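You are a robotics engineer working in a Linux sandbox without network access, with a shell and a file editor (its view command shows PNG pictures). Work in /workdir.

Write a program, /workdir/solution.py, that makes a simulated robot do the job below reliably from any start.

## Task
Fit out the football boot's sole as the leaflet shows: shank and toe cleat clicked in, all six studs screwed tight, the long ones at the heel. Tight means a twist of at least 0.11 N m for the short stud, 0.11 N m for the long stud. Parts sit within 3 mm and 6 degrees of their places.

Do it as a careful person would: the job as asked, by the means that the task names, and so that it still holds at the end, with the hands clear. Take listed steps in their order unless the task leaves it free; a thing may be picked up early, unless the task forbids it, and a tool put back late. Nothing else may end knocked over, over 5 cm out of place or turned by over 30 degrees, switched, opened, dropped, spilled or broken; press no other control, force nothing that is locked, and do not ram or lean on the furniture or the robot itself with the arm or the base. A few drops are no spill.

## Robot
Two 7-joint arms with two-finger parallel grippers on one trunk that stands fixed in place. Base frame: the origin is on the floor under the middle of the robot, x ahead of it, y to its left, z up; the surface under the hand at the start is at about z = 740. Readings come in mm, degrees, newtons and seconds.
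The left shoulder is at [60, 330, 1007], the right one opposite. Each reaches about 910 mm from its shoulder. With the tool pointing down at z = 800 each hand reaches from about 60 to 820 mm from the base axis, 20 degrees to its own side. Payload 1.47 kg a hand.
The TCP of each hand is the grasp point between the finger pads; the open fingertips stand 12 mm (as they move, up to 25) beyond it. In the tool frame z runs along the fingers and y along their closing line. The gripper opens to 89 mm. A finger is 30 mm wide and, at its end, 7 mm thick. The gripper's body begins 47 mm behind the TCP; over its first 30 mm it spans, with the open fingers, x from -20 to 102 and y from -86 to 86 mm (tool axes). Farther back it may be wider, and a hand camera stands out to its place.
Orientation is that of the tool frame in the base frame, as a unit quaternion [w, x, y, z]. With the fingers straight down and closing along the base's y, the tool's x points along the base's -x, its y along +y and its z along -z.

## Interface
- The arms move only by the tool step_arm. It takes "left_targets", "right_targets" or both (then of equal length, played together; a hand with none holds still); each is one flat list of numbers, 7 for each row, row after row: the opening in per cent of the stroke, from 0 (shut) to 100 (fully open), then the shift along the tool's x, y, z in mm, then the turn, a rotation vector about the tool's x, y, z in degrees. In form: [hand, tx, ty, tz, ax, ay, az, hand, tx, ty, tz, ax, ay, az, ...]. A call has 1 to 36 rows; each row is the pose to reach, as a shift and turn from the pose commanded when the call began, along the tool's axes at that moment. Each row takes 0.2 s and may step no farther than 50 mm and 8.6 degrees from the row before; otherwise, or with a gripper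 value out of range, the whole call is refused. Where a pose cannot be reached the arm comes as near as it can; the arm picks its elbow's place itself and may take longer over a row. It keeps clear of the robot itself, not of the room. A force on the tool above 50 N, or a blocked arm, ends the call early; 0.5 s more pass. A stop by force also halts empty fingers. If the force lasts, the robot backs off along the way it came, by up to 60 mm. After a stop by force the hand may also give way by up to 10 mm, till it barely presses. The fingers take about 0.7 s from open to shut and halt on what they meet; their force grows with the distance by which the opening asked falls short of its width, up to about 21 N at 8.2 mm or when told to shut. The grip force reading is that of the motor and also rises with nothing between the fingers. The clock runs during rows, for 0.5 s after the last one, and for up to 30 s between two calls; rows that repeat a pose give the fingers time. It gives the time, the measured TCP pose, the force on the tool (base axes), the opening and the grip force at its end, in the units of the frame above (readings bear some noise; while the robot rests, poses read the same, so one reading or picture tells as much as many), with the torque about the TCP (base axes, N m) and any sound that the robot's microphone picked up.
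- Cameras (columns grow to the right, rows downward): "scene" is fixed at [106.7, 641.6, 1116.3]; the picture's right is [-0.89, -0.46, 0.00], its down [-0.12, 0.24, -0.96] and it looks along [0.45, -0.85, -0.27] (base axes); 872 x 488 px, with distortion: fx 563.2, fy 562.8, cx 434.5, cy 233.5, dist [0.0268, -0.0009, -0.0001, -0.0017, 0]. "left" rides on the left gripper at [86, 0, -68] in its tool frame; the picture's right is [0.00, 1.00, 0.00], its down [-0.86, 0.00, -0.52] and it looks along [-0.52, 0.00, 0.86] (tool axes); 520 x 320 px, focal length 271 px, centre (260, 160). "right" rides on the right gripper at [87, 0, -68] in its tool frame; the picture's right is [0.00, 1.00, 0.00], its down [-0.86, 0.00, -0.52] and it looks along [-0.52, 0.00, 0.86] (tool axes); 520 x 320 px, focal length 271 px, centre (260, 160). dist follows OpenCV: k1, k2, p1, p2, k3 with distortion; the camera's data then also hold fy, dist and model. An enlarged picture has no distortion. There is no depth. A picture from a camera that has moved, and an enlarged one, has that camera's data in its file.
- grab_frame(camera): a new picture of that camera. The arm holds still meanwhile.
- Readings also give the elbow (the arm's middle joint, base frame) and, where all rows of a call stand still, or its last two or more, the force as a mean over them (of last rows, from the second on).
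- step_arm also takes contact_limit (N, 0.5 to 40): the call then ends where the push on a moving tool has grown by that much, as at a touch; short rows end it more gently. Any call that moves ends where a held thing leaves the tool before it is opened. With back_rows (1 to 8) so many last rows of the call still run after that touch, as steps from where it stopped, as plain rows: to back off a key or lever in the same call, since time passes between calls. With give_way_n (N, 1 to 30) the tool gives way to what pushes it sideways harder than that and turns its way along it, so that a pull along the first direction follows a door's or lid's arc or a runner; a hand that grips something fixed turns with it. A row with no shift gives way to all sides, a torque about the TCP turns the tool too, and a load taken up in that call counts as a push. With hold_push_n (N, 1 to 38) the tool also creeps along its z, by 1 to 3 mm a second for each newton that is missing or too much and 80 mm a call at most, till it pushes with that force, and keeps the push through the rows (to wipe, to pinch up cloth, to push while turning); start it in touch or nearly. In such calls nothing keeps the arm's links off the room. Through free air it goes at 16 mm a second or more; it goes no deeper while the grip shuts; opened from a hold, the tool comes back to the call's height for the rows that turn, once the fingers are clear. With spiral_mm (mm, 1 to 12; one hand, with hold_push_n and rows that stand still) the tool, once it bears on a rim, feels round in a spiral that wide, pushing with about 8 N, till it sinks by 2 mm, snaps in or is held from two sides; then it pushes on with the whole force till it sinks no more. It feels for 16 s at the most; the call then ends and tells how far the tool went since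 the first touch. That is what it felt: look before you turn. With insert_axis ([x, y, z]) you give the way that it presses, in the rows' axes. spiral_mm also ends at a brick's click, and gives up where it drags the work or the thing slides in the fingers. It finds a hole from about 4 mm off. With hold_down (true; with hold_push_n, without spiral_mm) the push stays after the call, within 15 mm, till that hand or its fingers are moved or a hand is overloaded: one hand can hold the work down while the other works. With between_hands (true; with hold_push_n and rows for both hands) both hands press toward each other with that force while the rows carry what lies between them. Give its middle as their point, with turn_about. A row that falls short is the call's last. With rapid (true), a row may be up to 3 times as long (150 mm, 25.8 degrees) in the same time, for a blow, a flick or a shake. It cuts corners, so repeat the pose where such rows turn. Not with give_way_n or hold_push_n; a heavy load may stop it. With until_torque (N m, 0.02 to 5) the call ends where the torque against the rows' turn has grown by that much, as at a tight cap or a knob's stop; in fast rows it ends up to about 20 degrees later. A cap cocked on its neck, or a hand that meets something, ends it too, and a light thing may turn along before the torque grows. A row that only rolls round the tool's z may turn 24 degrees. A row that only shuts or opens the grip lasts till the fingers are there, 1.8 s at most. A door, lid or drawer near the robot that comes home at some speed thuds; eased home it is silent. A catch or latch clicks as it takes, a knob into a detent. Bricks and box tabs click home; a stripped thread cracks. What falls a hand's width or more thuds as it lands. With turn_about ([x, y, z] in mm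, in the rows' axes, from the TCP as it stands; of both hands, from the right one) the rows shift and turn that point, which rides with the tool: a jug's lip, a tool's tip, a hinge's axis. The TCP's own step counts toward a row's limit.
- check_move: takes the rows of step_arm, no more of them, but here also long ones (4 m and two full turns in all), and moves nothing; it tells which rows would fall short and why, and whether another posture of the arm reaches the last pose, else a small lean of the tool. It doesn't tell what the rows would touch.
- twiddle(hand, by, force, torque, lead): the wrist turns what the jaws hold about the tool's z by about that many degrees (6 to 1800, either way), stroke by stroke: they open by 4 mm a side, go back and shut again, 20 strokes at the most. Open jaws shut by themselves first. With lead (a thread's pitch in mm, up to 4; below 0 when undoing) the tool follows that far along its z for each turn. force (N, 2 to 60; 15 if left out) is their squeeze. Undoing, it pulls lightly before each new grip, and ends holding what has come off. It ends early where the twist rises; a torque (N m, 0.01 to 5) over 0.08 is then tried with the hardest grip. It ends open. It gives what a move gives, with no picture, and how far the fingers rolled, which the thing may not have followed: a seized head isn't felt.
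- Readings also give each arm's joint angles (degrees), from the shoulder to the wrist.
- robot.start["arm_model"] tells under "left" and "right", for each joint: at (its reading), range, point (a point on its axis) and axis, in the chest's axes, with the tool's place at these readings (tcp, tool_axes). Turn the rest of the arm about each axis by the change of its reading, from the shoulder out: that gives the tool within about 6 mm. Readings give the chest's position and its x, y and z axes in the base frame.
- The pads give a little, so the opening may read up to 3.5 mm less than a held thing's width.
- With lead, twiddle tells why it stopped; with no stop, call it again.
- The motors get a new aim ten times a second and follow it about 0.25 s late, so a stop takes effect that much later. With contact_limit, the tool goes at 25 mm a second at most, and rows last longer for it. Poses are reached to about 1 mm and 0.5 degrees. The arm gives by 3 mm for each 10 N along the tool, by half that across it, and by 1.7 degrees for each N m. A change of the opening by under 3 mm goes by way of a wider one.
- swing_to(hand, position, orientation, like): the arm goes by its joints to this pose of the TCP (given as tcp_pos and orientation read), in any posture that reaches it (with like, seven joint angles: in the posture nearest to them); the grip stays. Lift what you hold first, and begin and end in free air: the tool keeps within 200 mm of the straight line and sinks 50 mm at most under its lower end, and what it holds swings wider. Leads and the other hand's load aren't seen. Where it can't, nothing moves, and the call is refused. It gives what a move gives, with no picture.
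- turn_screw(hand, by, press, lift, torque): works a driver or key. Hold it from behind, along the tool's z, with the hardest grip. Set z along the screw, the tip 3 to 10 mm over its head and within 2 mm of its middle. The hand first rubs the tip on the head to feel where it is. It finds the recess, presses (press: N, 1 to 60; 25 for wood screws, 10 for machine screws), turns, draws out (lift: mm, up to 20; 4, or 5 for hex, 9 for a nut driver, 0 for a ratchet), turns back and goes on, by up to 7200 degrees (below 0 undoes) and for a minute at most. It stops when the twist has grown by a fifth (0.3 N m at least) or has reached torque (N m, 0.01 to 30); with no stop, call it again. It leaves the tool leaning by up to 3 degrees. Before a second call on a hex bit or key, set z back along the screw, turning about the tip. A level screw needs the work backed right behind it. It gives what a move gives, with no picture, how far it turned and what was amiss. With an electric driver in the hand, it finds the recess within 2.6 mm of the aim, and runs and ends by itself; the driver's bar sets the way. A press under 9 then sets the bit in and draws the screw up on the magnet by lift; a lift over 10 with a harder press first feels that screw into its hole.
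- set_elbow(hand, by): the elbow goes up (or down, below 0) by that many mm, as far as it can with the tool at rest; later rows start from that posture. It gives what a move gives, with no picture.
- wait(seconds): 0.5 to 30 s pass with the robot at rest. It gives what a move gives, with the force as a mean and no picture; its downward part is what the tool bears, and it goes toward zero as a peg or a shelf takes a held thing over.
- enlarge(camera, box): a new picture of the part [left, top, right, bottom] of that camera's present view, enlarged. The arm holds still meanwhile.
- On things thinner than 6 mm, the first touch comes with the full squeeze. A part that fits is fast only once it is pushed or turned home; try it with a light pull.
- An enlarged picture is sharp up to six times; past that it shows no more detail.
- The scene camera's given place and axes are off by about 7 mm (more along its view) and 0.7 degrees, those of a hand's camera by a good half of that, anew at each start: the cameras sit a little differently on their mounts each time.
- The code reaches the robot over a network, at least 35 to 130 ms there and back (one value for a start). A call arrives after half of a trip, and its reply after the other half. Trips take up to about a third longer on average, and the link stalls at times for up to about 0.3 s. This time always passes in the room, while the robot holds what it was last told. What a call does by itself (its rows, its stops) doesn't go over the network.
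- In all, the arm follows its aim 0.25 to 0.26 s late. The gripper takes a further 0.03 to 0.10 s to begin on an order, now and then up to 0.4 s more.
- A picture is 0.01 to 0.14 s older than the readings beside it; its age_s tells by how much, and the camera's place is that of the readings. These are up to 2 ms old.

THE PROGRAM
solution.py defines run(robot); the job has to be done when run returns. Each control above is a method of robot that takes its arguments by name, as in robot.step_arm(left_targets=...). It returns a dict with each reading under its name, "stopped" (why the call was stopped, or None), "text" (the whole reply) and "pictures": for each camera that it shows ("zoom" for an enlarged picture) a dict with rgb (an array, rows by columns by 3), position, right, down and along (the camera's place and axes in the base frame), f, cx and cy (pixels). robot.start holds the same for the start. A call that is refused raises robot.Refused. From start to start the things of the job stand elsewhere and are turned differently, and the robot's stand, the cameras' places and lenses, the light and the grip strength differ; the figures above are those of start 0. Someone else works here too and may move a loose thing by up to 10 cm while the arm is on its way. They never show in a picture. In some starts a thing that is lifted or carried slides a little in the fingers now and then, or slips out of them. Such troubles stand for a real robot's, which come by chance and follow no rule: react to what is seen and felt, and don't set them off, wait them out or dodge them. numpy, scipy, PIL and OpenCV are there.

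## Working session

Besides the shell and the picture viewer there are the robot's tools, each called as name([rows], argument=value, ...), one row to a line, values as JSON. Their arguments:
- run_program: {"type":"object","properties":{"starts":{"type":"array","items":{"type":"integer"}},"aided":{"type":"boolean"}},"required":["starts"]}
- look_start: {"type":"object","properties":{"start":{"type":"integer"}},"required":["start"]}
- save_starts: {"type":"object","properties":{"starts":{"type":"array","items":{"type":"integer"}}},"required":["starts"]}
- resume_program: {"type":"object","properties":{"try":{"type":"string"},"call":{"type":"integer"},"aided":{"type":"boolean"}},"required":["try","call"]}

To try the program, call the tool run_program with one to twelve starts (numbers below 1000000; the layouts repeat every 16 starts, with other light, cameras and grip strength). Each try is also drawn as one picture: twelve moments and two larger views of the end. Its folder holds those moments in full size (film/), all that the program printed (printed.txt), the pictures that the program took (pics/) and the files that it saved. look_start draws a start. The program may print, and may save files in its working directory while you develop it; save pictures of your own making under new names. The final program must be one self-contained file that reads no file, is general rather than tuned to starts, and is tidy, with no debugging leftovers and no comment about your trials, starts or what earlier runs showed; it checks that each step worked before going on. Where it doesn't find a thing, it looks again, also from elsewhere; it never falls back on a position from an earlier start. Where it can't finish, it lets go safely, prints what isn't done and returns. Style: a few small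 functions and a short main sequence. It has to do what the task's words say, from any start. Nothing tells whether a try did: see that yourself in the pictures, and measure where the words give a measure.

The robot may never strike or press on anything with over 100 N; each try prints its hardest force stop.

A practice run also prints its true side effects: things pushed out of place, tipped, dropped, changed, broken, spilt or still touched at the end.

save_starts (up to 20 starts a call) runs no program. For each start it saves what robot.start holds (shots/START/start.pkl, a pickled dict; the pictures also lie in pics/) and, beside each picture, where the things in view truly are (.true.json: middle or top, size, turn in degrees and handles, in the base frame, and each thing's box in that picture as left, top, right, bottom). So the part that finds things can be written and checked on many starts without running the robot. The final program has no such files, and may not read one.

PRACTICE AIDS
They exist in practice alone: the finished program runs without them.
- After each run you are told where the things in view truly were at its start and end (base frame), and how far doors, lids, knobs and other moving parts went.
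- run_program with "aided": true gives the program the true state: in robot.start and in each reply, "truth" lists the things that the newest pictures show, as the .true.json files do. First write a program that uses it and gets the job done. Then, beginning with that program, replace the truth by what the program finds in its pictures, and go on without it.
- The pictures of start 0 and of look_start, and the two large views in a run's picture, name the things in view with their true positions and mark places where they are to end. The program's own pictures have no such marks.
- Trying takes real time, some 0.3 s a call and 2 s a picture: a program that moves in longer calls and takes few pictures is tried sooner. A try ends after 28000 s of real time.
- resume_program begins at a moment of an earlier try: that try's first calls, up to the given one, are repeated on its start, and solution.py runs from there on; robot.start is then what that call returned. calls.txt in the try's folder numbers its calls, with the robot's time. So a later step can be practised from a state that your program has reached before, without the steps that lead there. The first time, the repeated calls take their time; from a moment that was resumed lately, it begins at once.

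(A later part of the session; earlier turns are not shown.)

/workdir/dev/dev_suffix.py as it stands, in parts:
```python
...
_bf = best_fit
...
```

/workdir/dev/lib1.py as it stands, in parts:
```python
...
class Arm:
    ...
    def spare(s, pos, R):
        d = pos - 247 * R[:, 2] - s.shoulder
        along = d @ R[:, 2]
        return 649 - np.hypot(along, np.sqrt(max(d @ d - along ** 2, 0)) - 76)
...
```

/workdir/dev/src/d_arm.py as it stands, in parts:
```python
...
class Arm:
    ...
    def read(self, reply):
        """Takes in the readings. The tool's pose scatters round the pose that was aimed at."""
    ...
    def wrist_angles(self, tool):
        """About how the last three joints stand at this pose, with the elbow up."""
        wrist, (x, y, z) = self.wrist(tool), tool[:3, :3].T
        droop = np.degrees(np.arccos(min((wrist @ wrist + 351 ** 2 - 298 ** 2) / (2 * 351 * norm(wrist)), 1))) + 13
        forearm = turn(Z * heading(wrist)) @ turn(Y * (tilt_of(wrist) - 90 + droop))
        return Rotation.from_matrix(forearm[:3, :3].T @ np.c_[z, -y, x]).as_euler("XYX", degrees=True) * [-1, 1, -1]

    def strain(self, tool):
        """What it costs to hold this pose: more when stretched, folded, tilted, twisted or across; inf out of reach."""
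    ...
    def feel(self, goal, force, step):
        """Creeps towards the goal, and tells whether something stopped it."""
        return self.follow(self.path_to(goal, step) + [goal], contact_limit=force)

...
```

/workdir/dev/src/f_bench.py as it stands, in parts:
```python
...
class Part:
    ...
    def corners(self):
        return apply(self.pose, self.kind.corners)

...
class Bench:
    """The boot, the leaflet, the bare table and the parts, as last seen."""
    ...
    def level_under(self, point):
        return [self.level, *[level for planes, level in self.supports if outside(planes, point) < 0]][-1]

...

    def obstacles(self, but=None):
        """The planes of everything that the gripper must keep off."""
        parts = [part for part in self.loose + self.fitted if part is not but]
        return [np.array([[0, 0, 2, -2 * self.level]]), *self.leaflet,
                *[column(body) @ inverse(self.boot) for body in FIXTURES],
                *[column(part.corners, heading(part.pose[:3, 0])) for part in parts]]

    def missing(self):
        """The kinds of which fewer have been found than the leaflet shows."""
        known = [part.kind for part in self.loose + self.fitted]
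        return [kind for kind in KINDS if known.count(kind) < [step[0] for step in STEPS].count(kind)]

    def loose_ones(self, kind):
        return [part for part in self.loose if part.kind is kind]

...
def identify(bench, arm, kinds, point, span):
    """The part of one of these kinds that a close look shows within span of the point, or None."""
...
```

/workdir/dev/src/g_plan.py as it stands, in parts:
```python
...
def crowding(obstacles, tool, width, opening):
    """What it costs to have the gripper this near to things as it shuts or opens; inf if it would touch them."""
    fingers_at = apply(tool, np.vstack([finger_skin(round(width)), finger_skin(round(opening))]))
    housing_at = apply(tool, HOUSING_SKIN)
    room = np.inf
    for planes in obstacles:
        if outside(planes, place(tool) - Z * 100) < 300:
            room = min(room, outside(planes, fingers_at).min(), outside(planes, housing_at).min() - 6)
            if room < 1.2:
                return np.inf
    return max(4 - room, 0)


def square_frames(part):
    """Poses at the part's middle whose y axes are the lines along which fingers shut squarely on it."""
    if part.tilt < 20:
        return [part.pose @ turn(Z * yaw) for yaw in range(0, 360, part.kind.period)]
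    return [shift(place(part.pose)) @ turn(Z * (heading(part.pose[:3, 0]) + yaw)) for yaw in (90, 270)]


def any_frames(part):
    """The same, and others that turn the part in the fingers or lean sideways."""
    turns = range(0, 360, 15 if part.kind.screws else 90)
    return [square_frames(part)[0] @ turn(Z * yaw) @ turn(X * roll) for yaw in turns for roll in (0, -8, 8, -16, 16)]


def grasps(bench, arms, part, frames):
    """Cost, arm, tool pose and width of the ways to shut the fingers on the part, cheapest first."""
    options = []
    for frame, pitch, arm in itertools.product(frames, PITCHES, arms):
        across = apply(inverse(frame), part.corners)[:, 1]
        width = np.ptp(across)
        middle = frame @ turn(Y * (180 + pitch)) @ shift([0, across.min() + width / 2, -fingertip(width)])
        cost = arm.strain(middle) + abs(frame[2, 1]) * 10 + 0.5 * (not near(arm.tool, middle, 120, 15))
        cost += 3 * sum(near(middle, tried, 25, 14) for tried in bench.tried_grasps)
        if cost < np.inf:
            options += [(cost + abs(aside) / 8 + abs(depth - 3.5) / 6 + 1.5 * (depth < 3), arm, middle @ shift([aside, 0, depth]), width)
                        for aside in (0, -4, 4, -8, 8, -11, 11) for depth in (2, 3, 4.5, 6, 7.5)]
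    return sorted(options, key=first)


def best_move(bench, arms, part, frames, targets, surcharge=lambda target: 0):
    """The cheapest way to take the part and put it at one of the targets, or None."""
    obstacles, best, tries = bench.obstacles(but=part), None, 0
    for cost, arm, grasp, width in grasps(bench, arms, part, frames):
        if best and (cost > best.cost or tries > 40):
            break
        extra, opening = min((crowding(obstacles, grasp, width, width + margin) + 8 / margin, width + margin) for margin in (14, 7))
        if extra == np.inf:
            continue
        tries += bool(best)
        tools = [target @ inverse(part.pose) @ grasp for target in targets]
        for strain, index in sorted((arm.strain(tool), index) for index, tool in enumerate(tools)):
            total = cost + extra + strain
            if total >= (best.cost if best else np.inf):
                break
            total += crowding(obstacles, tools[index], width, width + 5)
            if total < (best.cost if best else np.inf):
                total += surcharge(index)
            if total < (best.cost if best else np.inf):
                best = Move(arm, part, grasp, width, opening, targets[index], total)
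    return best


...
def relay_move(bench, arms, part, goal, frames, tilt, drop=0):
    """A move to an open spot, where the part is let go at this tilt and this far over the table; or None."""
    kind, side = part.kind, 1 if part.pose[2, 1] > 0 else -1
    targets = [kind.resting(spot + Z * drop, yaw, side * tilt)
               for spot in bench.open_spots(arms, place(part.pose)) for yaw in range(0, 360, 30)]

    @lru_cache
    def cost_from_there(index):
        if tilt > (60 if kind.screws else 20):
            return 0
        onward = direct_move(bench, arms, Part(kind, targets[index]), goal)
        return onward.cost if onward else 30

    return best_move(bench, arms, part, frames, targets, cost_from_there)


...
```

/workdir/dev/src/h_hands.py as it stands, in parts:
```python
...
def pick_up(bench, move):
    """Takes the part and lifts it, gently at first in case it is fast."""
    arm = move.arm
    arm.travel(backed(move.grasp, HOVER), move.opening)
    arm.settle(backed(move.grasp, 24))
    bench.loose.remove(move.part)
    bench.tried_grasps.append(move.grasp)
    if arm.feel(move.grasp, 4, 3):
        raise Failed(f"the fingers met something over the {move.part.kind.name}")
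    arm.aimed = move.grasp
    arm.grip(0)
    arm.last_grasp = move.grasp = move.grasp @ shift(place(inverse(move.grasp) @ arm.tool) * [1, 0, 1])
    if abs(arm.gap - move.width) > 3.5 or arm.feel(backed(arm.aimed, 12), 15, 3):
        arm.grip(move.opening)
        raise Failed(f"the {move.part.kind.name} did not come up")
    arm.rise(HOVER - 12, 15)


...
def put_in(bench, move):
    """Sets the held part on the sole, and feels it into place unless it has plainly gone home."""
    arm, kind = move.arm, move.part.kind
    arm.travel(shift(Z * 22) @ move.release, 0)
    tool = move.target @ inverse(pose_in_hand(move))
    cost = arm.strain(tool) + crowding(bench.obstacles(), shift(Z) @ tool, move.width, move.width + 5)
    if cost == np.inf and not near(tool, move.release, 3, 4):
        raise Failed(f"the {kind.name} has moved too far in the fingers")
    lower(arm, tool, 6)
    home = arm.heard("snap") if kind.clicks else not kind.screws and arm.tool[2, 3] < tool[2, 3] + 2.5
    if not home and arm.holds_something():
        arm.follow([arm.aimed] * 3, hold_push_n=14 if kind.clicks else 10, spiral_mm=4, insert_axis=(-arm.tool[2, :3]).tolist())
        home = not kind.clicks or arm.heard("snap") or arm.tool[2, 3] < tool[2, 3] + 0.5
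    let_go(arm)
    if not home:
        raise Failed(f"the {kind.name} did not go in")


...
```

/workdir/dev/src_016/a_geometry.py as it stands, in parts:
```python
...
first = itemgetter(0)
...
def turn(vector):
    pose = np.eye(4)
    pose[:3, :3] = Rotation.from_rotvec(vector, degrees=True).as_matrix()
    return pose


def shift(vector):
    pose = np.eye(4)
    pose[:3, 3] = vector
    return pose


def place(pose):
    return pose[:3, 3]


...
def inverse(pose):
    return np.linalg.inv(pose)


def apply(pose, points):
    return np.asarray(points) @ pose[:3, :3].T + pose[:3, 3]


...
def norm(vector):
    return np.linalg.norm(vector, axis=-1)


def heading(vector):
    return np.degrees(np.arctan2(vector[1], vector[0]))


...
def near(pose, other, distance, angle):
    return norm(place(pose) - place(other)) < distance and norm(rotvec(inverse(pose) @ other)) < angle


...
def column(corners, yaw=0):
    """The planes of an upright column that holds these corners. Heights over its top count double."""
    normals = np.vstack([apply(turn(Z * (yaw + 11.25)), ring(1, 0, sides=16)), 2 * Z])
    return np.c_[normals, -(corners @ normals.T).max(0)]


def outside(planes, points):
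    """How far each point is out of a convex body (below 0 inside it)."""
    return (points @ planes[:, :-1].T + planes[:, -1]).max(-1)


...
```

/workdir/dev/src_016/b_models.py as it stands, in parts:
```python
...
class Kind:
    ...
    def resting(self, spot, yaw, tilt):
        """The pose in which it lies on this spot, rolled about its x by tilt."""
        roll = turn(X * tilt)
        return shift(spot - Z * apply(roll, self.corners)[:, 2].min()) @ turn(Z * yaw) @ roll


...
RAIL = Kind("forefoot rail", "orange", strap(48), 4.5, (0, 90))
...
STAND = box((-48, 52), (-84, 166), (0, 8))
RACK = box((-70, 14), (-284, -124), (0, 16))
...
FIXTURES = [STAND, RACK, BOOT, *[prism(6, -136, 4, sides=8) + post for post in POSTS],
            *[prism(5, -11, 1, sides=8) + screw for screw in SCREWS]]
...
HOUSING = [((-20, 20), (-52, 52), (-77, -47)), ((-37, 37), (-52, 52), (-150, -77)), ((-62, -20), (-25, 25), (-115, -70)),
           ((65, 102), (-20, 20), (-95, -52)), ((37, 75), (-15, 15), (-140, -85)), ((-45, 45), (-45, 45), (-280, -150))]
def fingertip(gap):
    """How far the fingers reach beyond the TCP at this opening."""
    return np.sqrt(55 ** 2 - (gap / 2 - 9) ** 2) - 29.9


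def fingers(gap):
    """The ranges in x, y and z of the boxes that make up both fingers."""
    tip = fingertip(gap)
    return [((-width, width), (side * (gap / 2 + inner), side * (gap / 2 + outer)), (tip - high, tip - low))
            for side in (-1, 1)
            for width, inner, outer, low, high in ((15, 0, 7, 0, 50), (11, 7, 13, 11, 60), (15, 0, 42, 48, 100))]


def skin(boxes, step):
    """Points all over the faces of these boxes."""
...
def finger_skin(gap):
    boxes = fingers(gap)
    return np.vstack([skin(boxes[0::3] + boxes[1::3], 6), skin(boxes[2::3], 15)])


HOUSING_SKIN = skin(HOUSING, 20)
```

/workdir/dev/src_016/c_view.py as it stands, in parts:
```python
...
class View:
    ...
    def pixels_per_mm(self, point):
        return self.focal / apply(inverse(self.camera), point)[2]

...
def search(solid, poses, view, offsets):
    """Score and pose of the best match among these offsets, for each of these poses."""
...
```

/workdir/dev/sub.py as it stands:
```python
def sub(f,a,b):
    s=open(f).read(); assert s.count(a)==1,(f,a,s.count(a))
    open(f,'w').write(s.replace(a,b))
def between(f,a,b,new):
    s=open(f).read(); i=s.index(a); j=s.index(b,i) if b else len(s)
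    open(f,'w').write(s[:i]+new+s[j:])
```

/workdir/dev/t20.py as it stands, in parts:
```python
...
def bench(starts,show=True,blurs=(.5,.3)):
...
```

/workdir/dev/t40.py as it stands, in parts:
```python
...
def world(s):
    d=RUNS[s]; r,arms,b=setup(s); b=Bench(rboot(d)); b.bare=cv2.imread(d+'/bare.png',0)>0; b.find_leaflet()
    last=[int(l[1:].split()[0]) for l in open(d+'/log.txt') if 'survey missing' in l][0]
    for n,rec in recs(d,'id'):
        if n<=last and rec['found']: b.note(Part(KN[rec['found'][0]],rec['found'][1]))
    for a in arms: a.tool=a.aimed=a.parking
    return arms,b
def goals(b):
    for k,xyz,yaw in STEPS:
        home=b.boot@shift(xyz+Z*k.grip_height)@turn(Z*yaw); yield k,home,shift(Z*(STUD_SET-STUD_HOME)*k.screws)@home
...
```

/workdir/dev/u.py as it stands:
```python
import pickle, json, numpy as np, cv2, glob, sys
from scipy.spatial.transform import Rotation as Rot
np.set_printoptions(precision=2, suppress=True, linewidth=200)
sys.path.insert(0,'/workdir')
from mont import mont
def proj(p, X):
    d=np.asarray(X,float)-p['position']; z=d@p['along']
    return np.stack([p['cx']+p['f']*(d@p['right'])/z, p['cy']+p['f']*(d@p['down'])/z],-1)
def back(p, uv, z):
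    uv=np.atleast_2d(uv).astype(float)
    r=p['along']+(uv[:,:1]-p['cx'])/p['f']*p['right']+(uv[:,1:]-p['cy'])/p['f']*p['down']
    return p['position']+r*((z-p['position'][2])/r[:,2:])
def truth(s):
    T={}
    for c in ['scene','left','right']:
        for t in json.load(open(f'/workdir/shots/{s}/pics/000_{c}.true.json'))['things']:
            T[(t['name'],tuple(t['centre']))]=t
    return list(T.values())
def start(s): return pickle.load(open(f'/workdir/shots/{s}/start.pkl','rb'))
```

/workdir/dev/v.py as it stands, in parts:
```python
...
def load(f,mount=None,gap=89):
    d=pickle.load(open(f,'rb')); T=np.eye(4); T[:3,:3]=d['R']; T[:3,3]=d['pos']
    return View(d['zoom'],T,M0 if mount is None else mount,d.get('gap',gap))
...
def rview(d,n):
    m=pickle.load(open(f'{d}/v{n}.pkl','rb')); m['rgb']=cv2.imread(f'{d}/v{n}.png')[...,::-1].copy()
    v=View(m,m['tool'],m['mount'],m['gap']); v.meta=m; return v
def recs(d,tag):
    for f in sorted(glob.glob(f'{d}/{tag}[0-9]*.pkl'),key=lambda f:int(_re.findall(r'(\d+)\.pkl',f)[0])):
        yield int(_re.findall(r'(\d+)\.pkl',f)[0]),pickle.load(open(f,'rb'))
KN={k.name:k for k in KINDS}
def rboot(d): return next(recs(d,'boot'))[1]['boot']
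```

```bash
cd /workdir/dev && export OMP_NUM_THREADS=1 OPENBLAS_NUM_THREADS=1; cat > t41.py <<'P'
from t40 import *
arms,b=world(11); part=[p for p in b.loose if p.kind is RAIL and p.pose[0,3]>700][0]
obs=b.obstacles(but=part); names=['table','leaflet','stand','rack','boot']+['x']*40
for yaw in (0,180,30,-30,150,210,45,-45,135,225):
  fr=part.pose@turn(Z*yaw)
  for pitch in (0,-5,5,-10,10,-20,20):
    for a in arms:
        across=apply(inverse(fr),part.corners)[:,1]; w=np.ptp(across)
        for aside in (0,-20,20):
            tool=fr@turn(Y*(180+pitch))@shift([aside,0,3-fingertip(w)]); s=a.strain(tool)
            if s<np.inf:
                F=apply(tool,np.vstack([finger_skin(round(w)),finger_skin(round(w+7))])); H=apply(tool,HOUSING_SKIN)
                rooms=[(round(min(outside(p,F).min(),outside(p,H).min()-6),1),n) for p,n in zip(obs,names)]
                print(yaw,pitch,a.side,aside,'w%.0f strain %.1f'%(w,s),a.wrist_angles(tool).round(),sorted(rooms)[:2])
P
python3 t41.py | awk '{print}' | head -70
```

```text
0 0 left 20 w21 strain 7.0 [  -0.   67. -155.] [(np.float64(-51.9), 'boot'), (np.float64(-6.1), 'x')]
0 -5 left 0 w21 strain 7.1 [  -2.   61. -154.] [(np.float64(-42.7), 'boot'), (np.float64(-6.8), 'x')]
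0 -5 left 20 w21 strain 5.9 [  -3.   55. -153.] [(np.float64(-46.5), 'boot'), (np.float64(-8.3), 'x')]
0 -5 right 20 w21 strain 6.3 [  3.  58. 148.] [(np.float64(-46.5), 'boot'), (np.float64(-8.3), 'x')]
0 -10 left 0 w21 strain 5.9 [  -6.   50. -151.] [(np.float64(-51.6), 'boot'), (np.float64(-8.4), 'x')]
0 -10 left -20 w21 strain 7.0 [  -5.   55. -152.] [(np.float64(-32.0), 'boot'), (np.float64(-10.0), 'x')]
0 -10 left 20 w21 strain 4.7 [  -6.   46. -150.] [(np.float64(-51.8), 'boot'), (np.float64(-9.7), 'x')]
0 -10 right 0 w21 strain 6.3 [  6.  53. 145.] [(np.float64(-51.6), 'boot'), (np.float64(-8.4), 'x')]
0 -10 right -20 w21 strain 7.4 [  6.  59. 147.] [(np.float64(-32.0), 'boot'), (np.float64(-10.0), 'x')]
0 -10 right 20 w21 strain 5.2 [  7.  48. 144.] [(np.float64(-51.8), 'boot'), (np.float64(-9.7), 'x')]
0 -20 left 0 w21 strain 3.5 [ -17.   32. -140.] [(np.float64(-52.0), 'boot'), (np.float64(-9.2), 'x')]
0 -20 left -20 w21 strain 4.6 [ -15.   35. -142.] [(np.float64(-48.0), 'boot'), (np.float64(-9.3), 'x')]
0 -20 left 20 w21 strain 3.5 [ -19.   29. -136.] [(np.float64(-51.9), 'boot'), (np.float64(-20.6), 'table')]
0 -20 right 0 w21 strain 4.0 [ 19.  35. 134.] [(np.float64(-52.0), 'boot'), (np.float64(-9.2), 'x')]
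0 -20 right -20 w21 strain 5.1 [ 17.  39. 136.] [(np.float64(-48.0), 'boot'), (np.float64(-9.3), 'x')]
0 -20 right 20 w21 strain 3.3 [ 21.  32. 130.] [(np.float64(-51.9), 'boot'), (np.float64(-20.6), 'table')]
180 0 left -20 w21 strain 4.6 [-0. 67. 25.] [(np.float64(-13.1), 'boot'), (np.float64(3.0), 'table')]
180 5 left 0 w21 strain 4.6 [-2. 61. 26.] [(np.float64(-3.5), 'boot'), (np.float64(0.4), 'table')]
180 5 left -20 w21 strain 3.5 [-3. 55. 27.] [(np.float64(-23.4), 'boot'), (np.float64(-7.2), 'x')]
180 5 right -20 w21 strain 4.1 [  3.  58. -32.] [(np.float64(-23.4), 'boot'), (np.float64(-7.2), 'x')]
180 10 left 0 w21 strain 3.5 [-6. 50. 29.] [(np.float64(-14.5), 'boot'), (np.float64(-2.1), 'table')]
180 10 left -20 w21 strain 2.3 [-6. 46. 30.] [(np.float64(-33.0), 'boot'), (np.float64(-10.3), 'x')]
180 10 left 20 w21 strain 4.6 [-5. 55. 28.] [(np.float64(3.8), 'boot'), (np.float64(4.8), 'table')]
180 10 right 0 w21 strain 4.1 [  6.  53. -35.] [(np.float64(-14.5), 'boot'), (np.float64(-2.1), 'table')]
180 10 right -20 w21 strain 3.1 [  7.  48. -36.] [(np.float64(-33.0), 'boot'), (np.float64(-10.3), 'x')]
180 10 right 20 w21 strain 5.2 [  6.  59. -33.] [(np.float64(3.8), 'boot'), (np.float64(4.8), 'table')]
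180 20 left 0 w21 strain 1.4 [-17.  32.  40.] [(np.float64(-36.2), 'boot'), (np.float64(-9.6), 'x')]
180 20 left -20 w21 strain 1.4 [-19.  29.  44.] [(np.float64(-50.8), 'boot'), (np.float64(-20.6), 'table')]
180 20 left 20 w21 strain 2.4 [-15.  35.  38.] [(np.float64(-17.4), 'boot'), (np.float64(0.1), 'x')]
180 20 right 0 w21 strain 2.1 [ 19.  35. -46.] [(np.float64(-36.2), 'boot'), (np.float64(-9.6), 'x')]
180 20 right -20 w21 strain 1.5 [ 21.  32. -50.] [(np.float64(-50.8), 'boot'), (np.float64(-20.6), 'table')]
180 20 right 20 w21 strain 3.1 [ 17.  39. -44.] [(np.float64(-17.4), 'boot'), (np.float64(0.1), 'x')]
30 -5 left 20 w45 strain 5.6 [  -5.   62. -121.] [(np.float64(-51.5), 'boot'), (np.float64(-7.1), 'x')]
30 -10 left 0 w45 strain 5.7 [ -10.   58. -118.] [(np.float64(-46.0), 'boot'), (np.float64(-5.4), 'x')]
30 -10 left -20 w45 strain 6.4 [  -9.   62. -120.] [(np.float64(-28.6), 'boot'), (np.float64(0.8), 'x')]
30 -10 left 20 w45 strain 4.9 [ -10.   55. -116.] [(np.float64(-47.3), 'boot'), (np.float64(-11.0), 'x')]
30 -20 left 0 w45 strain 4.2 [ -24.   48. -105.] [(np.float64(-50.4), 'boot'), (np.float64(-10.2), 'x')]
30 -20 left -20 w45 strain 4.9 [ -22.   50. -108.] [(np.float64(-42.5), 'boot'), (np.float64(-6.6), 'x')]
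30 -20 left 20 w45 strain 3.6 [ -25.   46. -102.] [(np.float64(-51.4), 'boot'), (np.float64(-20.6), 'table')]
-30 -5 right 20 w45 strain 6.1 [  5.  66. 116.] [(np.float64(-51.5), 'boot'), (np.float64(-5.0), 'x')]
-30 -10 right 0 w45 strain 6.2 [ 10.  63. 114.] [(np.float64(-43.0), 'boot'), (np.float64(-2.8), 'x')]
-30 -10 right 20 w45 strain 5.7 [ 10.  60. 111.] [(np.float64(-50.6), 'boot'), (np.float64(-9.0), 'table')]
-30 -20 right 0 w45 strain 5.1 [ 23.  53. 102.] [(np.float64(-51.5), 'boot'), (np.float64(-9.4), 'x')]
-30 -20 right -20 w45 strain 5.7 [ 22.  55. 105.] [(np.float64(-39.7), 'boot'), (np.float64(-0.0), 'x')]
-30 -20 right 20 w45 strain 4.6 [24. 51. 99.] [(np.float64(-51.3), 'boot'), (np.float64(-20.6), 'table')]
150 0 left -20 w45 strain 4.4 [ 0. 66. -6.] [(np.float64(-13.0), 'boot'), (np.float64(3.0), 'table')]
150 5 left 0 w45 strain 4.4 [ 1. 60. -6.] [(np.float64(-4.8), 'boot'), (np.float64(0.4), 'table')]
150 5 left -20 w45 strain 3.2 [ 1. 54. -7.] [(np.float64(-21.7), 'boot'), (np.float64(-3.1), 'table')]
150 5 right -20 w45 strain 5.3 [  5.  66. -64.] [(np.float64(-21.7), 'boot'), (np.float64(-3.1), 'table')]
150 10 left 0 w45 strain 3.2 [ 1. 48. -7.] [(np.float64(-15.2), 'boot'), (np.float64(-2.1), 'table')]
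150 10 left -20 w45 strain 1.9 [ 2. 43. -7.] [(np.float64(-29.7), 'boot'), (np.float64(-9.0), 'table')]
150 10 left 20 w45 strain 4.4 [ 1. 53. -7.] [(np.float64(1.5), 'boot'), (np.float64(4.8), 'table')]
150 10 right 0 w45 strain 5.4 [ 10.  63. -66.] [(np.float64(-15.2), 'boot'), (np.float64(-2.1), 'table')]
150 10 right -20 w45 strain 4.9 [ 10.  60. -69.] [(np.float64(-29.7), 'boot'), (np.float64(-9.0), 'table')]
150 20 left 0 w45 strain 1.5 [  5.  27. -10.] [(np.float64(-32.2), 'boot'), (np.float64(-7.5), 'x')]
150 20 left -20 w45 strain 2.2 [  6.  24. -12.] [(np.float64(-48.1), 'boot'), (np.float64(-20.6), 'table')]
150 20 left 20 w45 strain 2.0 [  4.  31. -10.] [(np.float64(-16.3), 'boot'), (np.float64(1.5), 'x')]
150 20 right 0 w45 strain 4.6 [ 23.  53. -78.] [(np.float64(-32.2), 'boot'), (np.float64(-7.5), 'x')]
150 20 right -20 w45 strain 4.2 [ 24.  51. -81.] [(np.float64(-48.1), 'boot'), (np.float64(-20.6), 'table')]
150 20 right 20 w45 strain 5.0 [ 22.  55. -75.] [(np.float64(-16.3), 'boot'), (np.float64(1.5), 'x')]
210 5 left -20 w45 strain 4.5 [-5. 62. 59.] [(np.float64(-23.4), 'boot'), (np.float64(-3.1), 'table')]
210 5 right 0 w45 strain 4.9 [-0. 62.  1.] [(np.float64(-5.8), 'boot'), (np.float64(0.4), 'table')]
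210 5 right -20 w45 strain 3.6 [-0. 56.  1.] [(np.float64(-23.4), 'boot'), (np.float64(-3.1), 'table')]
210 10 left 0 w45 strain 4.6 [-10.  58.  62.] [(np.float64(-16.7), 'boot'), (np.float64(-2.1), 'table')]
210 10 left -20 w45 strain 4.0 [-10.  55.  64.] [(np.float64(-31.7), 'boot'), (np.float64(-9.0), 'table')]
210 10 left 20 w45 strain 5.3 [-9. 62. 60.] [(np.float64(0.7), 'boot'), (np.float64(4.8), 'table')]
210 10 right 0 w45 strain 3.7 [-0. 49.  1.] [(np.float64(-16.7), 'boot'), (np.float64(-2.1), 'table')]
210 10 right -20 w45 strain 2.4 [-0. 44.  1.] [(np.float64(-31.7), 'boot'), (np.float64(-9.0), 'table')]
210 10 right 20 w45 strain 5.0 [-0. 56.  1.] [(np.float64(0.7), 'boot'), (np.float64(4.8), 'table')]
210 20 left 0 w45 strain 3.6 [-24.  48.  75.] [(np.float64(-34.3), 'boot'), (np.float64(-6.9), 'table')]
```

View /workdir/runs/016_start11/film.png

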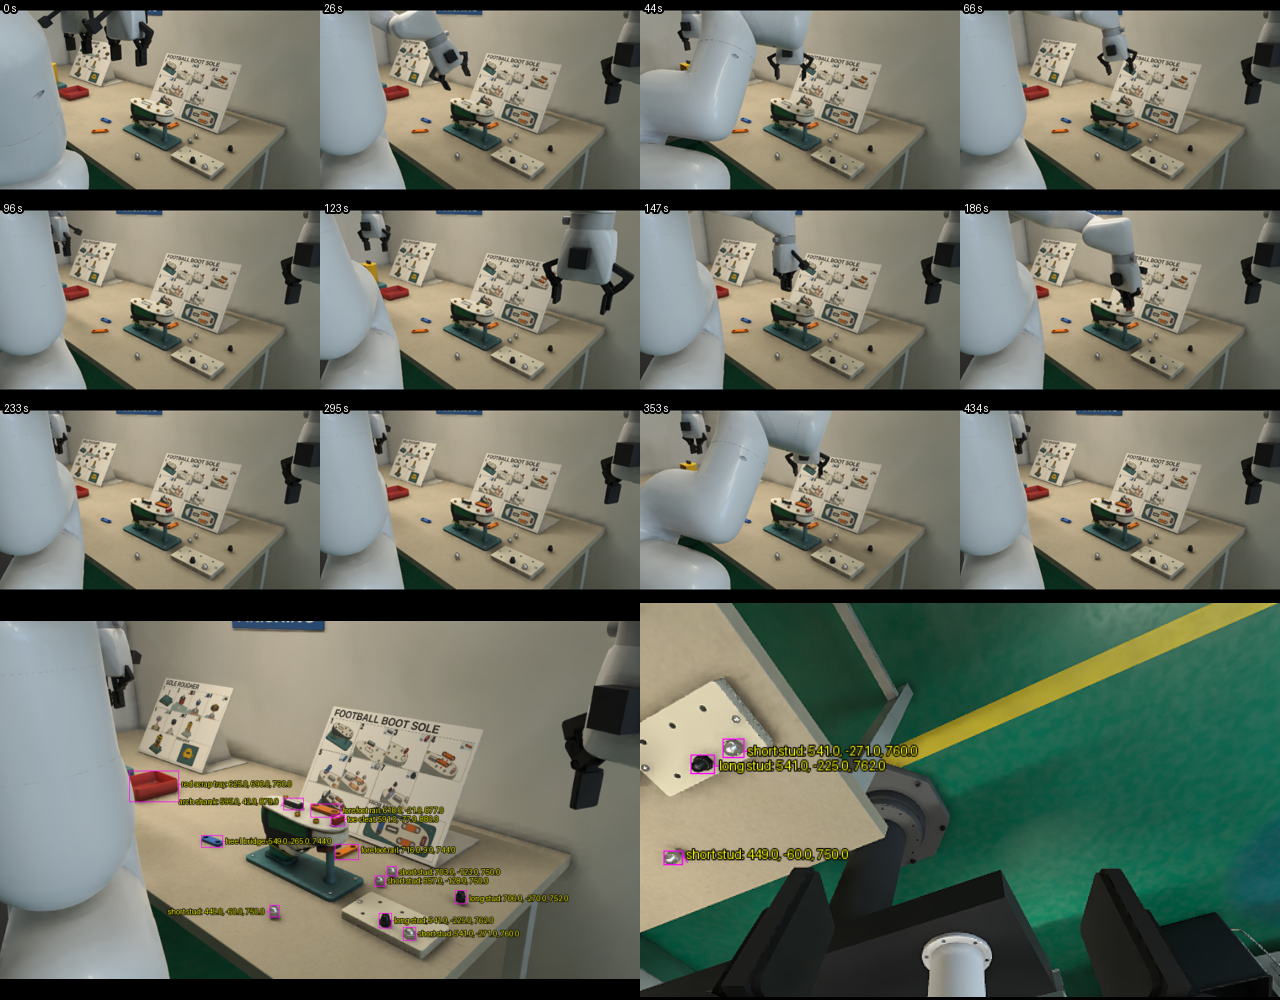

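```bash
cd /workdir/dev && export OMP_NUM_THREADS=1 OPENBLAS_NUM_THREADS=1; python3 - <<'P'
from sub import *
f='src/g_plan.py'
between(f,'def any_frames','def grasps','''def any_frames(part):
    """The same, and others that turn the part in the fingers, lean sideways or take it by one end."""
    for yaw in range(0, 360, 15 if part.kind.screws else 90):
        frame = square_frames(part)[0] @ turn(Z * yaw)
        end = apply(inverse(frame), part.corners)[:, 0].max() - 14
        for along, roll in itertools.product((0, -end, end) if end > 5 else (0,), (0, -8, 8, -16, 16)):
            yield frame @ shift(X * along) @ turn(X * roll)


''')
sub(f,'''        cost = arm.strain(middle) + abs(frame[2, 1]) * 10 + 0.5 * (not near(arm.tool, middle, 120, 15))
        cost += 3 * sum(near(middle, tried, 25, 14) for tried in bench.tried_grasps)
''','''        cost = (arm.strain(middle) + abs(frame[2, 1]) * 10 + norm(place(frame) - place(part.pose)) / 8
                + 0.5 * (not near(arm.tool, middle, 120, 15))
                + 3 * sum(near(middle, tried, 25, 14) for tried in bench.tried_grasps))
''')
P
cat > t42.py <<'P'
# Monte Carlo: is there any collision-free grasp of a part pushed by ~75 mm?
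from t40 import *
def any_grasp(b,arms,part):
    obs=b.obstacles(but=part)
    for name,frames in (('square',square_frames(part)),('any',any_frames(part))):
        for fr in frames:
            for cost,arm,g,w in grasps(b,arms,part,[fr]):
                if crowding(obs,g,w,w+7)<np.inf: return name
    return None
out=[]
for s in map(int,sys.argv[2:]):
    rng=np.random.default_rng(s); arms,b=world(s)
    for k,home,goal in goals(b):
        part=b.loose_ones(k)[0]; b.loose.remove(part)
        solid=[column(body)@inverse(b.boot) for body in (STAND,RACK)]+b.leaflet+[column(p.corners,heading(p.pose[:3,0])) for p in b.loose]
        for n in range(int(sys.argv[1])):
            tilt=rng.choice(k.tilts[1:]) if k.screws and rng.random()<0.4 else 0
            yaw=heading(part.pose[:3,0])+rng.normal()*15 if not k.screws else rng.uniform(0,360)
            a=rng.uniform(0,2*np.pi); d=np.array([np.cos(a),np.sin(a),0]); ok=None
            for dist in range(int(rng.uniform(50,95)),0,-3):
                q=Part(k,k.resting(np.array([*part.pose[:2,3],b.level])+d*dist,yaw,tilt))
                pts=np.vstack([q.corners,place(q.pose)])
                if all(outside(p,pts).min()>0.5 for p in solid): ok=q; break
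            if not ok: continue
            t0=time.time(); r=any_grasp(b,arms,ok); out.append((s,k.name,r,ok.pose))
            if not r: print('NONE',s,k.name,place(ok.pose).round(),'rel',(place(ok.pose)-place(b.boot))[:2].round(),'yaw %.0f tilt %.0f'%(yaw,tilt),'%.0fs'%(time.time()-t0),flush=True)
        b.fitted.append(Part(k,home))
    pickle.dump(out,open(f'mc{sys.argv[2]}.pkl','wb'))
print(len(out),{r:sum(o[2]==r for o in out) for r in ('square','any',None)})
P
timeout 100 python3 t40.py 11; (timeout 470 python3 t42.py 2 0 1 2 3 4 5 6 7 > o1.txt 2>&1 & timeout 470 python3 t42.py 2 8 9 10 11 12 13 14 15 > o2.txt 2>&1; wait); cat o1.txt o2.txt
```

```text
layout 11 11 True
  forefoot rail t0 [716.   8. 745.] cle:l16.1t10>10 dir:r3.2t0>0 27s
  long stud t0 [ 542. -224.  760.] dir:r10.0t10>10 5s
NONE 3 toe cleat [560. 103. 749.] rel [ 67. 124.] yaw 140 tilt 0 4s
NONE 4 short stud [ 493. -235.  749.] rel [   0. -114.] yaw 249 tilt 180 19s
NONE 6 short stud [385. -22. 749.] rel [-58. -51.] yaw 24 tilt 90 19s
NONE 7 forefoot rail [578. 130. 745.] rel [-65. 151.] yaw 105 tilt 0 5s
164 {'square': 145, 'any': 15, None: 4}
NONE 11 forefoot rail [680.  -3. 745.] rel [87. 18.] yaw -4 tilt 0 2s
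NONE 11 forefoot rail [680.  -5. 745.] rel [87. 16.] yaw -25 tilt 0 3s
NONE 11 short stud [535. -41. 750.] rel [-58. -21.] yaw 20 tilt 0 21s
NONE 13 shank [762.  56. 749.] rel [269. 126.] yaw 187 tilt 0 2s
NONE 13 forefoot rail [426. -43. 745.] rel [-67.  28.] yaw 74 tilt 0 5s
NONE 15 toe cleat [513. -30. 749.] rel [70. 41.] yaw 102 tilt 0 4s
NONE 15 short stud [ 433. -185.  750.] rel [ -10. -114.] yaw 313 tilt 0 24s
166 {'square': 147, 'any': 12, None: 7}
```

```bash
cd /workdir/dev && export OMP_NUM_THREADS=1 OPENBLAS_NUM_THREADS=1; cat > t43.py <<'P'
from t40 import *
from scipy.optimize import differential_evolution as de
cases=[o for f in ('mc0.pkl','mc8.pkl') for o in pickle.load(open(f,'rb')) if not o[2]]
names=['table','leaflet','stand','rack','boot']+['x']*40
for s,kn,_,pose in cases[int(sys.argv[1])::2]:
    arms,b=world(s); k=KN[kn]; part=Part(k,pose); obs=b.obstacles(but=part)[:15]
    def ev(v,full=False):
        yaw,pitch,roll,along,aside,depth=v
        if not k.screws: yaw=round(yaw/90)*90+np.clip(yaw-round(yaw/90)*90,-15,15)
        fr=square_frames(part)[0]@turn(Z*yaw); end=max(apply(inverse(fr),part.corners)[:,0].max()-14,0)
        fr=fr@shift(X*along*end)@turn(X*roll)
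        ac=apply(inverse(fr),part.corners)[:,1]; w=np.ptp(ac)
        tool=fr@turn(Y*(180+pitch))@shift([aside,ac.min()+w/2,depth-fingertip(w)])
        st=min(a.strain(tool) for a in arms)
        F=apply(tool,np.vstack([finger_skin(round(w)),finger_skin(round(w+7))])); H=apply(tool,HOUSING_SKIN)
        rooms=sorted((round(float(min(outside(p,F).min(),outside(p,H).min()-6)),1),n) for p,n in zip(obs,names))
        if full: return np.round([yaw,pitch,roll,along*end,aside,depth]),round(st,1),rooms[:3]
        return -rooms[0][0]+(60 if st==np.inf else 0)
    r=de(ev,[(0,360),(-55,55),(-30,30),(-1,1),(-12,12),(1.5,7.5)],seed=0,maxiter=40,popsize=14,polish=False)
    print(s,kn,(place(pose)-place(b.boot))[:2].round(),'yaw %.0f tilt %.0f'%(heading(pose[:3,0]),part.tilt),*ev(r.x,True),flush=True)
P
(timeout 470 python3 t43.py 0 > o1.txt 2>&1 & timeout 470 python3 t43.py 1 > o2.txt 2>&1; wait); cat o1.txt o2.txt
python3 - <<'P'
# observed displacements
import glob,re,numpy as np
for d in sorted(glob.glob('/workdir/runs/01[136]_start*')):
    L=open(d+'/log.txt').read().split('\n'); boot=[l for l in L if '] boot' in l]
    if not boot: continue
    bo=np.array([float(x) for x in re.findall(r'-?\d+\.?\d*',boot[0].split('boot')[1])[:2]])
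    last=None; n=0
    for i,l in enumerate(L):
        m=re.search(r'plan (.*?) at \[(.*?)\]',l)
        if m: last=(m[1],np.array([float(x) for x in m[2].split()]))
        if re.search('did not come up|not where it was|fingers met',l) and last and n<2:
            for l2 in L[i:i+14]:
                m=re.search(r'-> '+last[0]+r' .*true \[(.*?)\] y(\S+) t(\d+)',l2)
                if m:
                    p=np.array(eval(m[1])); 
                    if np.linalg.norm((p-last[1])[:2])>15: print(d[-11:],last[0],(last[1][:2]-bo).round(),'->',(p[:2]-bo).round(),'d %.0f'%np.linalg.norm((p-last[1])[:2]),'z',p[2],'t',m[3],l.split(':')[-1][-25:])
                    n+=1; break
P
```

```text
3 toe cleat [ 67. 124.] yaw 140 tilt 0 [ 75. -40.  -9.   0. -11.   2.] 5.1 [(3.5, 'stand'), (3.7, 'table'), (3.8, 'boot')]
6 short stud [-58. -51.] yaw 24 tilt 90 [86. 54. -0.  0.  8.  2.] 6.7 [(3.3, 'table'), (3.4, 'boot'), (3.4, 'stand')]
11 forefoot rail [87. 18.] yaw -4 tilt 0 [185.   1.  -5. -19.  10.   2.] 5.0 [(1.0, 'table'), (1.1, 'boot'), (16.2, 'leaflet')]
11 short stud [-58. -21.] yaw 20 tilt 0 [160.  54.  -2.  -0.   5.   2.] 8.3 [(-0.2, 'boot'), (0.1, 'table'), (8.3, 'stand')]
13 forefoot rail [-67.  28.] yaw 74 tilt 0 [285. -38.   0.  -3. -12.   2.] 4.2 [(2.0, 'boot'), (2.1, 'table'), (10.7, 'stand')]
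15 short stud [ -10. -114.] yaw -47 tilt 0 [137. -26.   0.  -0. -12.   5.] 1.9 [(4.5, 'rack'), (5.2, 'boot'), (6.5, 'x')]
4 short stud [   0. -114.] yaw -111 tilt 180 [290.  40.   1.   0.  12.   4.] 5.0 [(2.6, 'rack'), (5.8, 'x'), (6.0, 'boot')]
7 forefoot rail [-65. 151.] yaw 105 tilt 0 [256. -30.   0.  -2. -12.   2.] 3.6 [(3.3, 'table'), (4.4, 'boot'), (7.3, 'stand')]
11 forefoot rail [87. 16.] yaw -25 tilt 0 [165.  -7.  -3. -19.  10.   2.] 5.2 [(-3.1, 'table'), (-2.4, 'boot'), (16.9, 'x')]
13 shank [269. 126.] yaw -173 tilt 0 [ 85. -30.  -0.  -0.   1.   2.] 6.0 [(-1.7, 'table'), (-1.6, 'leaflet'), (147.4, 'stand')]
15 toe cleat [70. 41.] yaw 102 tilt 0 [ 78. -37.  -0.  -0.  -6.   2.] 5.5 [(4.8, 'boot'), (4.8, 'table'), (6.3, 'leaflet')]
016_start14 heel bridge [ 45. 228.] -> [-37. 260.] d 88 z 744.0 t 0 el bridge did not come up
016_start15 shank [138. 393.] -> [117. 468.] d 78 z 746.0 t 0 the shank did not come up
016_start17 shank [144. 178.] -> [173. 130.] d 56 z 746.0 t 0 the shank did not come up
/016_start3 short stud [ -84. -248.] -> [ -87. -184.] d 64 z 748.0 t 90 not where it was expected
/016_start5 short stud [-131. -220.] -> [-183. -232.] d 54 z 748.0 t 90 not where it was expected
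/016_start8 short stud [ 139. -140.] -> [124. -90.] d 52 z 750.0 t 180 hort stud did not come up
/016_start8 short stud [ 3. -5.] -> [ -7. -34.] d 31 z 882.0 t 38 thing over the short stud
```

```bash
cd /workdir/dev && export OMP_NUM_THREADS=1 OPENBLAS_NUM_THREADS=1; python3 - <<'P'
from sub import *
f='src/b_models.py'
between(f,'@lru_cache\ndef finger_skin',None,'''@lru_cache
def gripper_skin(width, opening):
    """Columns of x, y, z and 1 all over the fingers at both gaps, and over the housing with room to spare."""
    boxes = fingers(width) + fingers(opening)
    points = np.vstack([skin(boxes[0::3] + boxes[1::3], 6), skin(boxes[2::3], 15), skin(np.add(HOUSING, (-5, 5)), 20)])
    return np.vstack([points.T, np.ones(len(points))])
''')
f='src/g_plan.py'
between(f,'    fingers_at = apply','def square_frames','''    points, room = gripper_skin(round(width), round(opening)), np.inf
    for planes in obstacles:
        room = min(room, (planes @ tool @ points).max(0).min())
        if room < 1.2:
            return np.inf
    return max(4 - room, 0)


''')
between(f,'def any_frames','def grasps','''def any_frames(part):
    """The same, and others that turn the part in the fingers, lean farther or sideways, or take it by one end."""
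    for yaw in range(0, 360, 15):
        if part.kind.screws or yaw % 90 in (0, 15, 75):
            frame = square_frames(part)[0] @ turn(Z * yaw)
            end = apply(inverse(frame), part.corners)[:, 0].max() - 14
            for along, roll, pitch in itertools.product((0, -end, end) if end > 5 else (0,), (0, -8, 8, -16, 16), (0, -15, 15)):
                yield frame @ shift(X * along) @ turn(X * roll) @ turn(Y * pitch)


''')
sub(f,'''        extra, opening = min((crowding(obstacles, grasp, width, width + margin) + 8 / margin, width + margin) for margin in (14, 7))
        if extra == np.inf:
            continue
''','''        if crowding(obstacles, grasp, width, width + 7) == np.inf:
            continue
        extra, opening = min((crowding(obstacles, grasp, width, width + margin) + 8 / margin, width + margin) for margin in (14, 7))
''')
sub(f,'bench.obstacles(but=part), None, 0','bench.obstacles(part), None, 0')
f='src/f_bench.py'
between(f,'    def obstacles','    def missing','''    def obstacles(self, part):
        """The planes of everything that the gripper must keep off when it handles this part, the nearest first."""
        others = [other for other in self.loose + self.fitted if other is not part]
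        bodies = [np.array([[0, 0, 2, -2 * self.level]]), *self.leaflet,
                  *[column(body) @ inverse(self.boot) for body in FIXTURES],
                  *[column(other.corners, heading(other.pose[:3, 0])) for other in others]]
        return sorted(bodies, key=lambda planes: outside(planes, place(part.pose) - Z * 10))

''')
f='src/h_hands.py'
sub(f,'bench.obstacles(), shift','bench.obstacles(move.part), shift')
sub(f,'''    if abs(arm.gap - move.width) > 3.5 or arm.feel(''','''    narrowest = min(move.width, np.ptp(move.part.kind.corners[:, 1]))
    if not narrowest - 3.5 < arm.gap < move.width + 3.5 or arm.feel(''')
P
sed -i 's/b.obstacles(but=part)/b.obstacles(part)/' t42.py
cat t25.py; time (timeout 200 python3 t40.py 3 11 15)
```

```text
from v import *
# replay identify on recorded views; print only disagreements with truth / summary
class A: pass
_cm=colour_match; _bf=best_fit; log=[]
def best_fit2(*a):
    r=_bf(*a); log.append([r[0]]); return r
def cm2(v,c,p):
    r=_cm(v,c,p); log[-1]+=[r,p.kind.name,round(p.tilt),place(p.pose)]; return r
import v as V
V.best_fit=best_fit2; V.colour_match=cm2
seen=set(); stats={}
for d in sys.argv[1:]:
    b=Bench(rboot(d))
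    for n,r in recs(d,'id'):
        v=rview(d,n); key=(d,*(r['point']/10).round(),*(place(v.tool)/30).round())
        if key in seen: continue
        seen.add(key)
        a=A(); a.close_up_round=lambda *x:v; a.table_tint=v.meta['tint']; log.clear()
        p=identify(b,a,[KN[k] for k in r['kinds']],r['point'],r['span'])
        T=[t for t in v.meta['truth'] if any(k in t['name'] for k in r['kinds']) and norm(v.pixels(np.array(t['centre']))-v.pixels(r['point']))/v.pixels_per_mm(r['point'])<r['span']+2]
        ok=(not p and not T) or (p and any(p.kind.name in t['name'] and abs(p.tilt-t['tilt'])<15 and norm((place(p.pose)-t['centre'])[:2])<5.5 and abs(p.corners[:,2].min()-t['foot_top_z'][0])<3 for t in T))
        top=sorted(log,key=lambda l:-l[0]-.25*l[1])[:3]
        if not ok or (p and p.corners[:,2].min()>745): print('ok ' if ok else 'BAD',d[-6:],n,p and (p.kind.name,round(p.tilt),place(p.pose)),[(t['name'],t['centre'],t['tilt']) for t in T],'\n     ',[(round(l[0],2),round(float(l[1]),2),*l[2:4],round(l[4][2])) for l in top])
        if ok and p: stats.setdefault(p.kind.name,[]).append((p.score,_cm(v,v.colours(a.table_tint),p)))
for k,s in stats.items(): print(k,len(s),np.min(s,0),np.median(s,0))
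layout 3 11 True
  forefoot rail t0 [488. 172. 745.] cle:l14.5t24>24 dir:r3.1t0>0 20s
  short stud t90 [ 463. -131.  749.] cle:r6.3t25>25 rai:l14.9t0>49 dir:r5.0t10>29 35s
  short stud t90 [ 407. -134.  749.] cle:r1.6t0>0 rai:r14.8t0>49 dir:l5.3t10>29 27s
layout 11 11 True
  forefoot rail t0 [716.   8. 745.] cle:l12.5t5>5 dir:l3.2t0>0 28s
  long stud t0 [ 542. -224.  760.] dir:r10.0t10>10 1s
layout 15 11 True
  short stud t90 [ 441. -182.  749.] cle:r8.4t24>24 rai:l14.7t0>49 dir:r4.5t20>19 29s
real	2m37.602s
user	2m33.411s
sys	0m0.290s
```

```bash
cd /workdir/dev && export OMP_NUM_THREADS=1 OPENBLAS_NUM_THREADS=1; timeout 300 python3 -m cProfile -s tottime t40.py 15 | head -30
cat > t44.py <<'P'
from v import *
import v as V
class A: pass
_cm=colour_match; _bf=best_fit; log=[]
def best_fit2(*a):
    r=_bf(*a); log.append([r[0]]); return r
def cm2(v,c,p):
    r=_cm(v,c,p); log[-1]+=[r,p.kind.name,round(p.tilt),place(p.pose)]; return r
V.best_fit=best_fit2; V.colour_match=cm2
out=[]; seen=set()
for d in sys.argv[2:]:
    b=Bench(rboot(d)); b.levels_along=lambda v,p,s:[spot]
    for n,r in recs(d,'id'):
        if not r['found'] or 'stud' not in r['found'][0]: continue
        v=rview(d,n); k=KN[r['found'][0]]; P=r['found'][1]; key=(d,*(place(P)/10).round(),*(place(v.tool)/30).round())
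        T=[t for t in v.meta['truth'] if k.name in t['name'] and norm((place(P)-t['centre'])[:2])<6]
        if key in seen or not T or 20<T[0]['tilt']<160 or P[2,3]>800: continue
        seen.add(key); spot=np.array([*P[:2,3],b.level_under(place(P))]); k.tilts=(0,180)
        a=A(); a.close_up_round=lambda *x:v; a.table_tint=v.meta['tint']; log.clear()
        identify(b,a,[k],place(P),5)
        out.append((k.name,T[0]['tilt']>90,spot[2]>745,1/v.pixels_per_mm(place(P))*v.focal,log[0][0]-log[1][0],0.25*(log[0][1]-log[1][1]),d[-11:],n))
pickle.dump(out,open(sys.argv[1],'wb'))
P
(timeout 400 python3 t44.py u1.pkl ../runs/013_start* & timeout 400 python3 t44.py u2.pkl ../runs/016_start*; wait); python3 - <<'P'
import pickle,numpy as np
o=pickle.load(open('u1.pkl','rb'))+pickle.load(open('u2.pkl','rb'))
for k in ('short stud','long stud'):
  for far in (0,1):
    r=sorted((x[4]+x[5],x) for x in o if x[0]==k and not x[1] and (x[3]>230)==far); print(k,'far' if far else 'near',len(r),np.round([x[0] for x in r[:12]],2),np.round(np.median([x[0] for x in r]),2))
for x in o:
    if x[1]: print(x)
P
```

```text
layout 15 11 True
  short stud t90 [ 441. -182.  749.] cle:r8.4t24>24 rai:l14.7t0>49 dir:r4.5t20>19 38s
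         10213408 function calls (10165994 primitive calls) in 50.138 seconds

   Ordered by: internal time

   ncalls  tottime  percall  cumtime  percall filename:lineno(function)
   111271    7.679    0.000   13.859    0.000 g_plan.py:26(crowding)
   796659    6.722    0.000    6.722    0.000 {method 'reduce' of 'numpy.ufunc' objects}
    26682    5.215    0.000   19.505    0.001 d_arm.py:49(wrist_angles)
   198786    2.303    0.000    4.078    0.000 _linalg.py:2623(norm)
    62821    2.266    0.000    2.956    0.000 a_geometry.py:29(turn)
    72294    2.252    0.000    4.142    0.000 d_arm.py:43(wrist)
       20    2.004    0.100   19.079    0.954 g_plan.py:53(grasps)
    26970    1.944    0.000    3.690    0.000 numeric.py:2373(isclose)
   312691    1.935    0.000    2.634    0.000 _twodim_base_impl.py:176(eye)
    28372    1.604    0.000    2.130    0.000 _index_tricks_impl.py:344(__getitem__)
    15204    1.490    0.000   26.203    0.002 d_arm.py:56(strain)
   222542    1.144    0.000    1.144    0.000 {built-in method builtins.round}
   223187    0.686    0.000    2.306    0.000 a_geometry.py:35(shift)
    20/16    0.620    0.031   47.609    2.976 g_plan.py:69(best_move)
   198786    0.556    0.000    4.692    0.000 a_geometry.py:62(norm)
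   312710    0.539    0.000    0.539    0.000 {built-in method numpy.zeros}
   107304    0.521    0.000    1.742    0.000 fromnumeric.py:89(_wrapreduction_any_all)
    16040    0.429    0.000    0.435    0.000 a_geometry.py:53(apply)
    15552    0.423    0.000    0.834    0.000 _linalg.py:557(inv)
    26682    0.412    0.000    0.746    0.000 _linalg.py:2380(det)
   245774    0.391    0.000    3.656    0.000 {method 'max' of 'numpy.ndarray' objects}
   622430    0.353    0.000    0.353    0.000 {built-in method builtins.isinstance}
    37007    0.350    0.000    1.396    0.000 a_geometry.py:74(tilt_of)Traceback (most recent call last):
  File "/workdir/dev/t44.py", line 12, in <module>
    b=Bench(rboot(d)); b.levels_along=lambda v,p,s:[spot]
            ~~~~~^^^
  File "/workdir/dev/v.py", line 25, in rboot
    def rboot(d): return next(recs(d,'boot'))[1]['boot']
                         ~~~~^^^^^^^^^^^^^^^^
StopIteration
Traceback (most recent call last):
  File "<stdin>", line 2, in <module>
FileNotFoundError: [Errno 2] No such file or directory: 'u1.pkl'
```

```bash
cd /workdir/dev && export OMP_NUM_THREADS=1 OPENBLAS_NUM_THREADS=1; python3 - <<'P'
from sub import *
sub('t44.py',"    b=Bench(rboot(d));","    if not glob.glob(d+'/boot*'): continue\n    b=Bench(rboot(d));")
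P
timeout 400 python3 t44.py u1.pkl ../runs/013_start*; python3 - <<'P'
import pickle,numpy as np
o=pickle.load(open('u1.pkl','rb'))+pickle.load(open('u2.pkl','rb'))
for k in ('short stud','long stud'):
  for far in (0,1):
    r=sorted((x[4]+x[5],x) for x in o if x[0]==k and not x[1] and (x[3]>230)==far); print(k,'far' if far else 'near',len(r),np.round([x[0] for x in r[:12]],2),np.round(np.median([x[0] for x in r]),2))
for x in o:
    if x[1]: print(x)
P
```

```text
short stud near 69 [0.1  0.13 0.14 0.14 0.14 0.15 0.15 0.15 0.16 0.16 0.16 0.16] 0.2
short stud far 85 [0.09 0.11 0.15 0.15 0.15 0.16 0.16 0.16 0.17 0.17 0.18 0.18] 0.2
long stud near 27 [0.19 0.21 0.22 0.23 0.24 0.24 0.25 0.25 0.25 0.25 0.25 0.26] 0.26
long stud far 37 [0.19 0.21 0.22 0.23 0.23 0.25 0.26 0.26 0.27 0.27 0.28 0.28] 0.3
('short stud', True, np.False_, np.float64(354.9875240242816), np.float64(0.006920961625440536), np.float64(0.0007490095895814897), '/016_start8', 207)
('short stud', True, np.False_, np.float64(178.40791842459717), np.float64(0.008324160711763118), np.float64(-9.492912388800456e-05), '/016_start8', 212)
('short stud', True, np.False_, np.float64(155.0439438589874), np.float64(-0.06183002208485244), np.float64(0.002924179411444988), '/016_start8', 659)
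('short stud', True, np.False_, np.float64(182.92570789390675), np.float64(-0.03011703377917807), np.float64(0.002330193126961866), '/016_start8', 666)
('short stud', True, np.False_, np.float64(180.37949350471888), np.float64(0.017280917193712497), np.float64(0.0003489700541875196), '/016_start8', 670)
```

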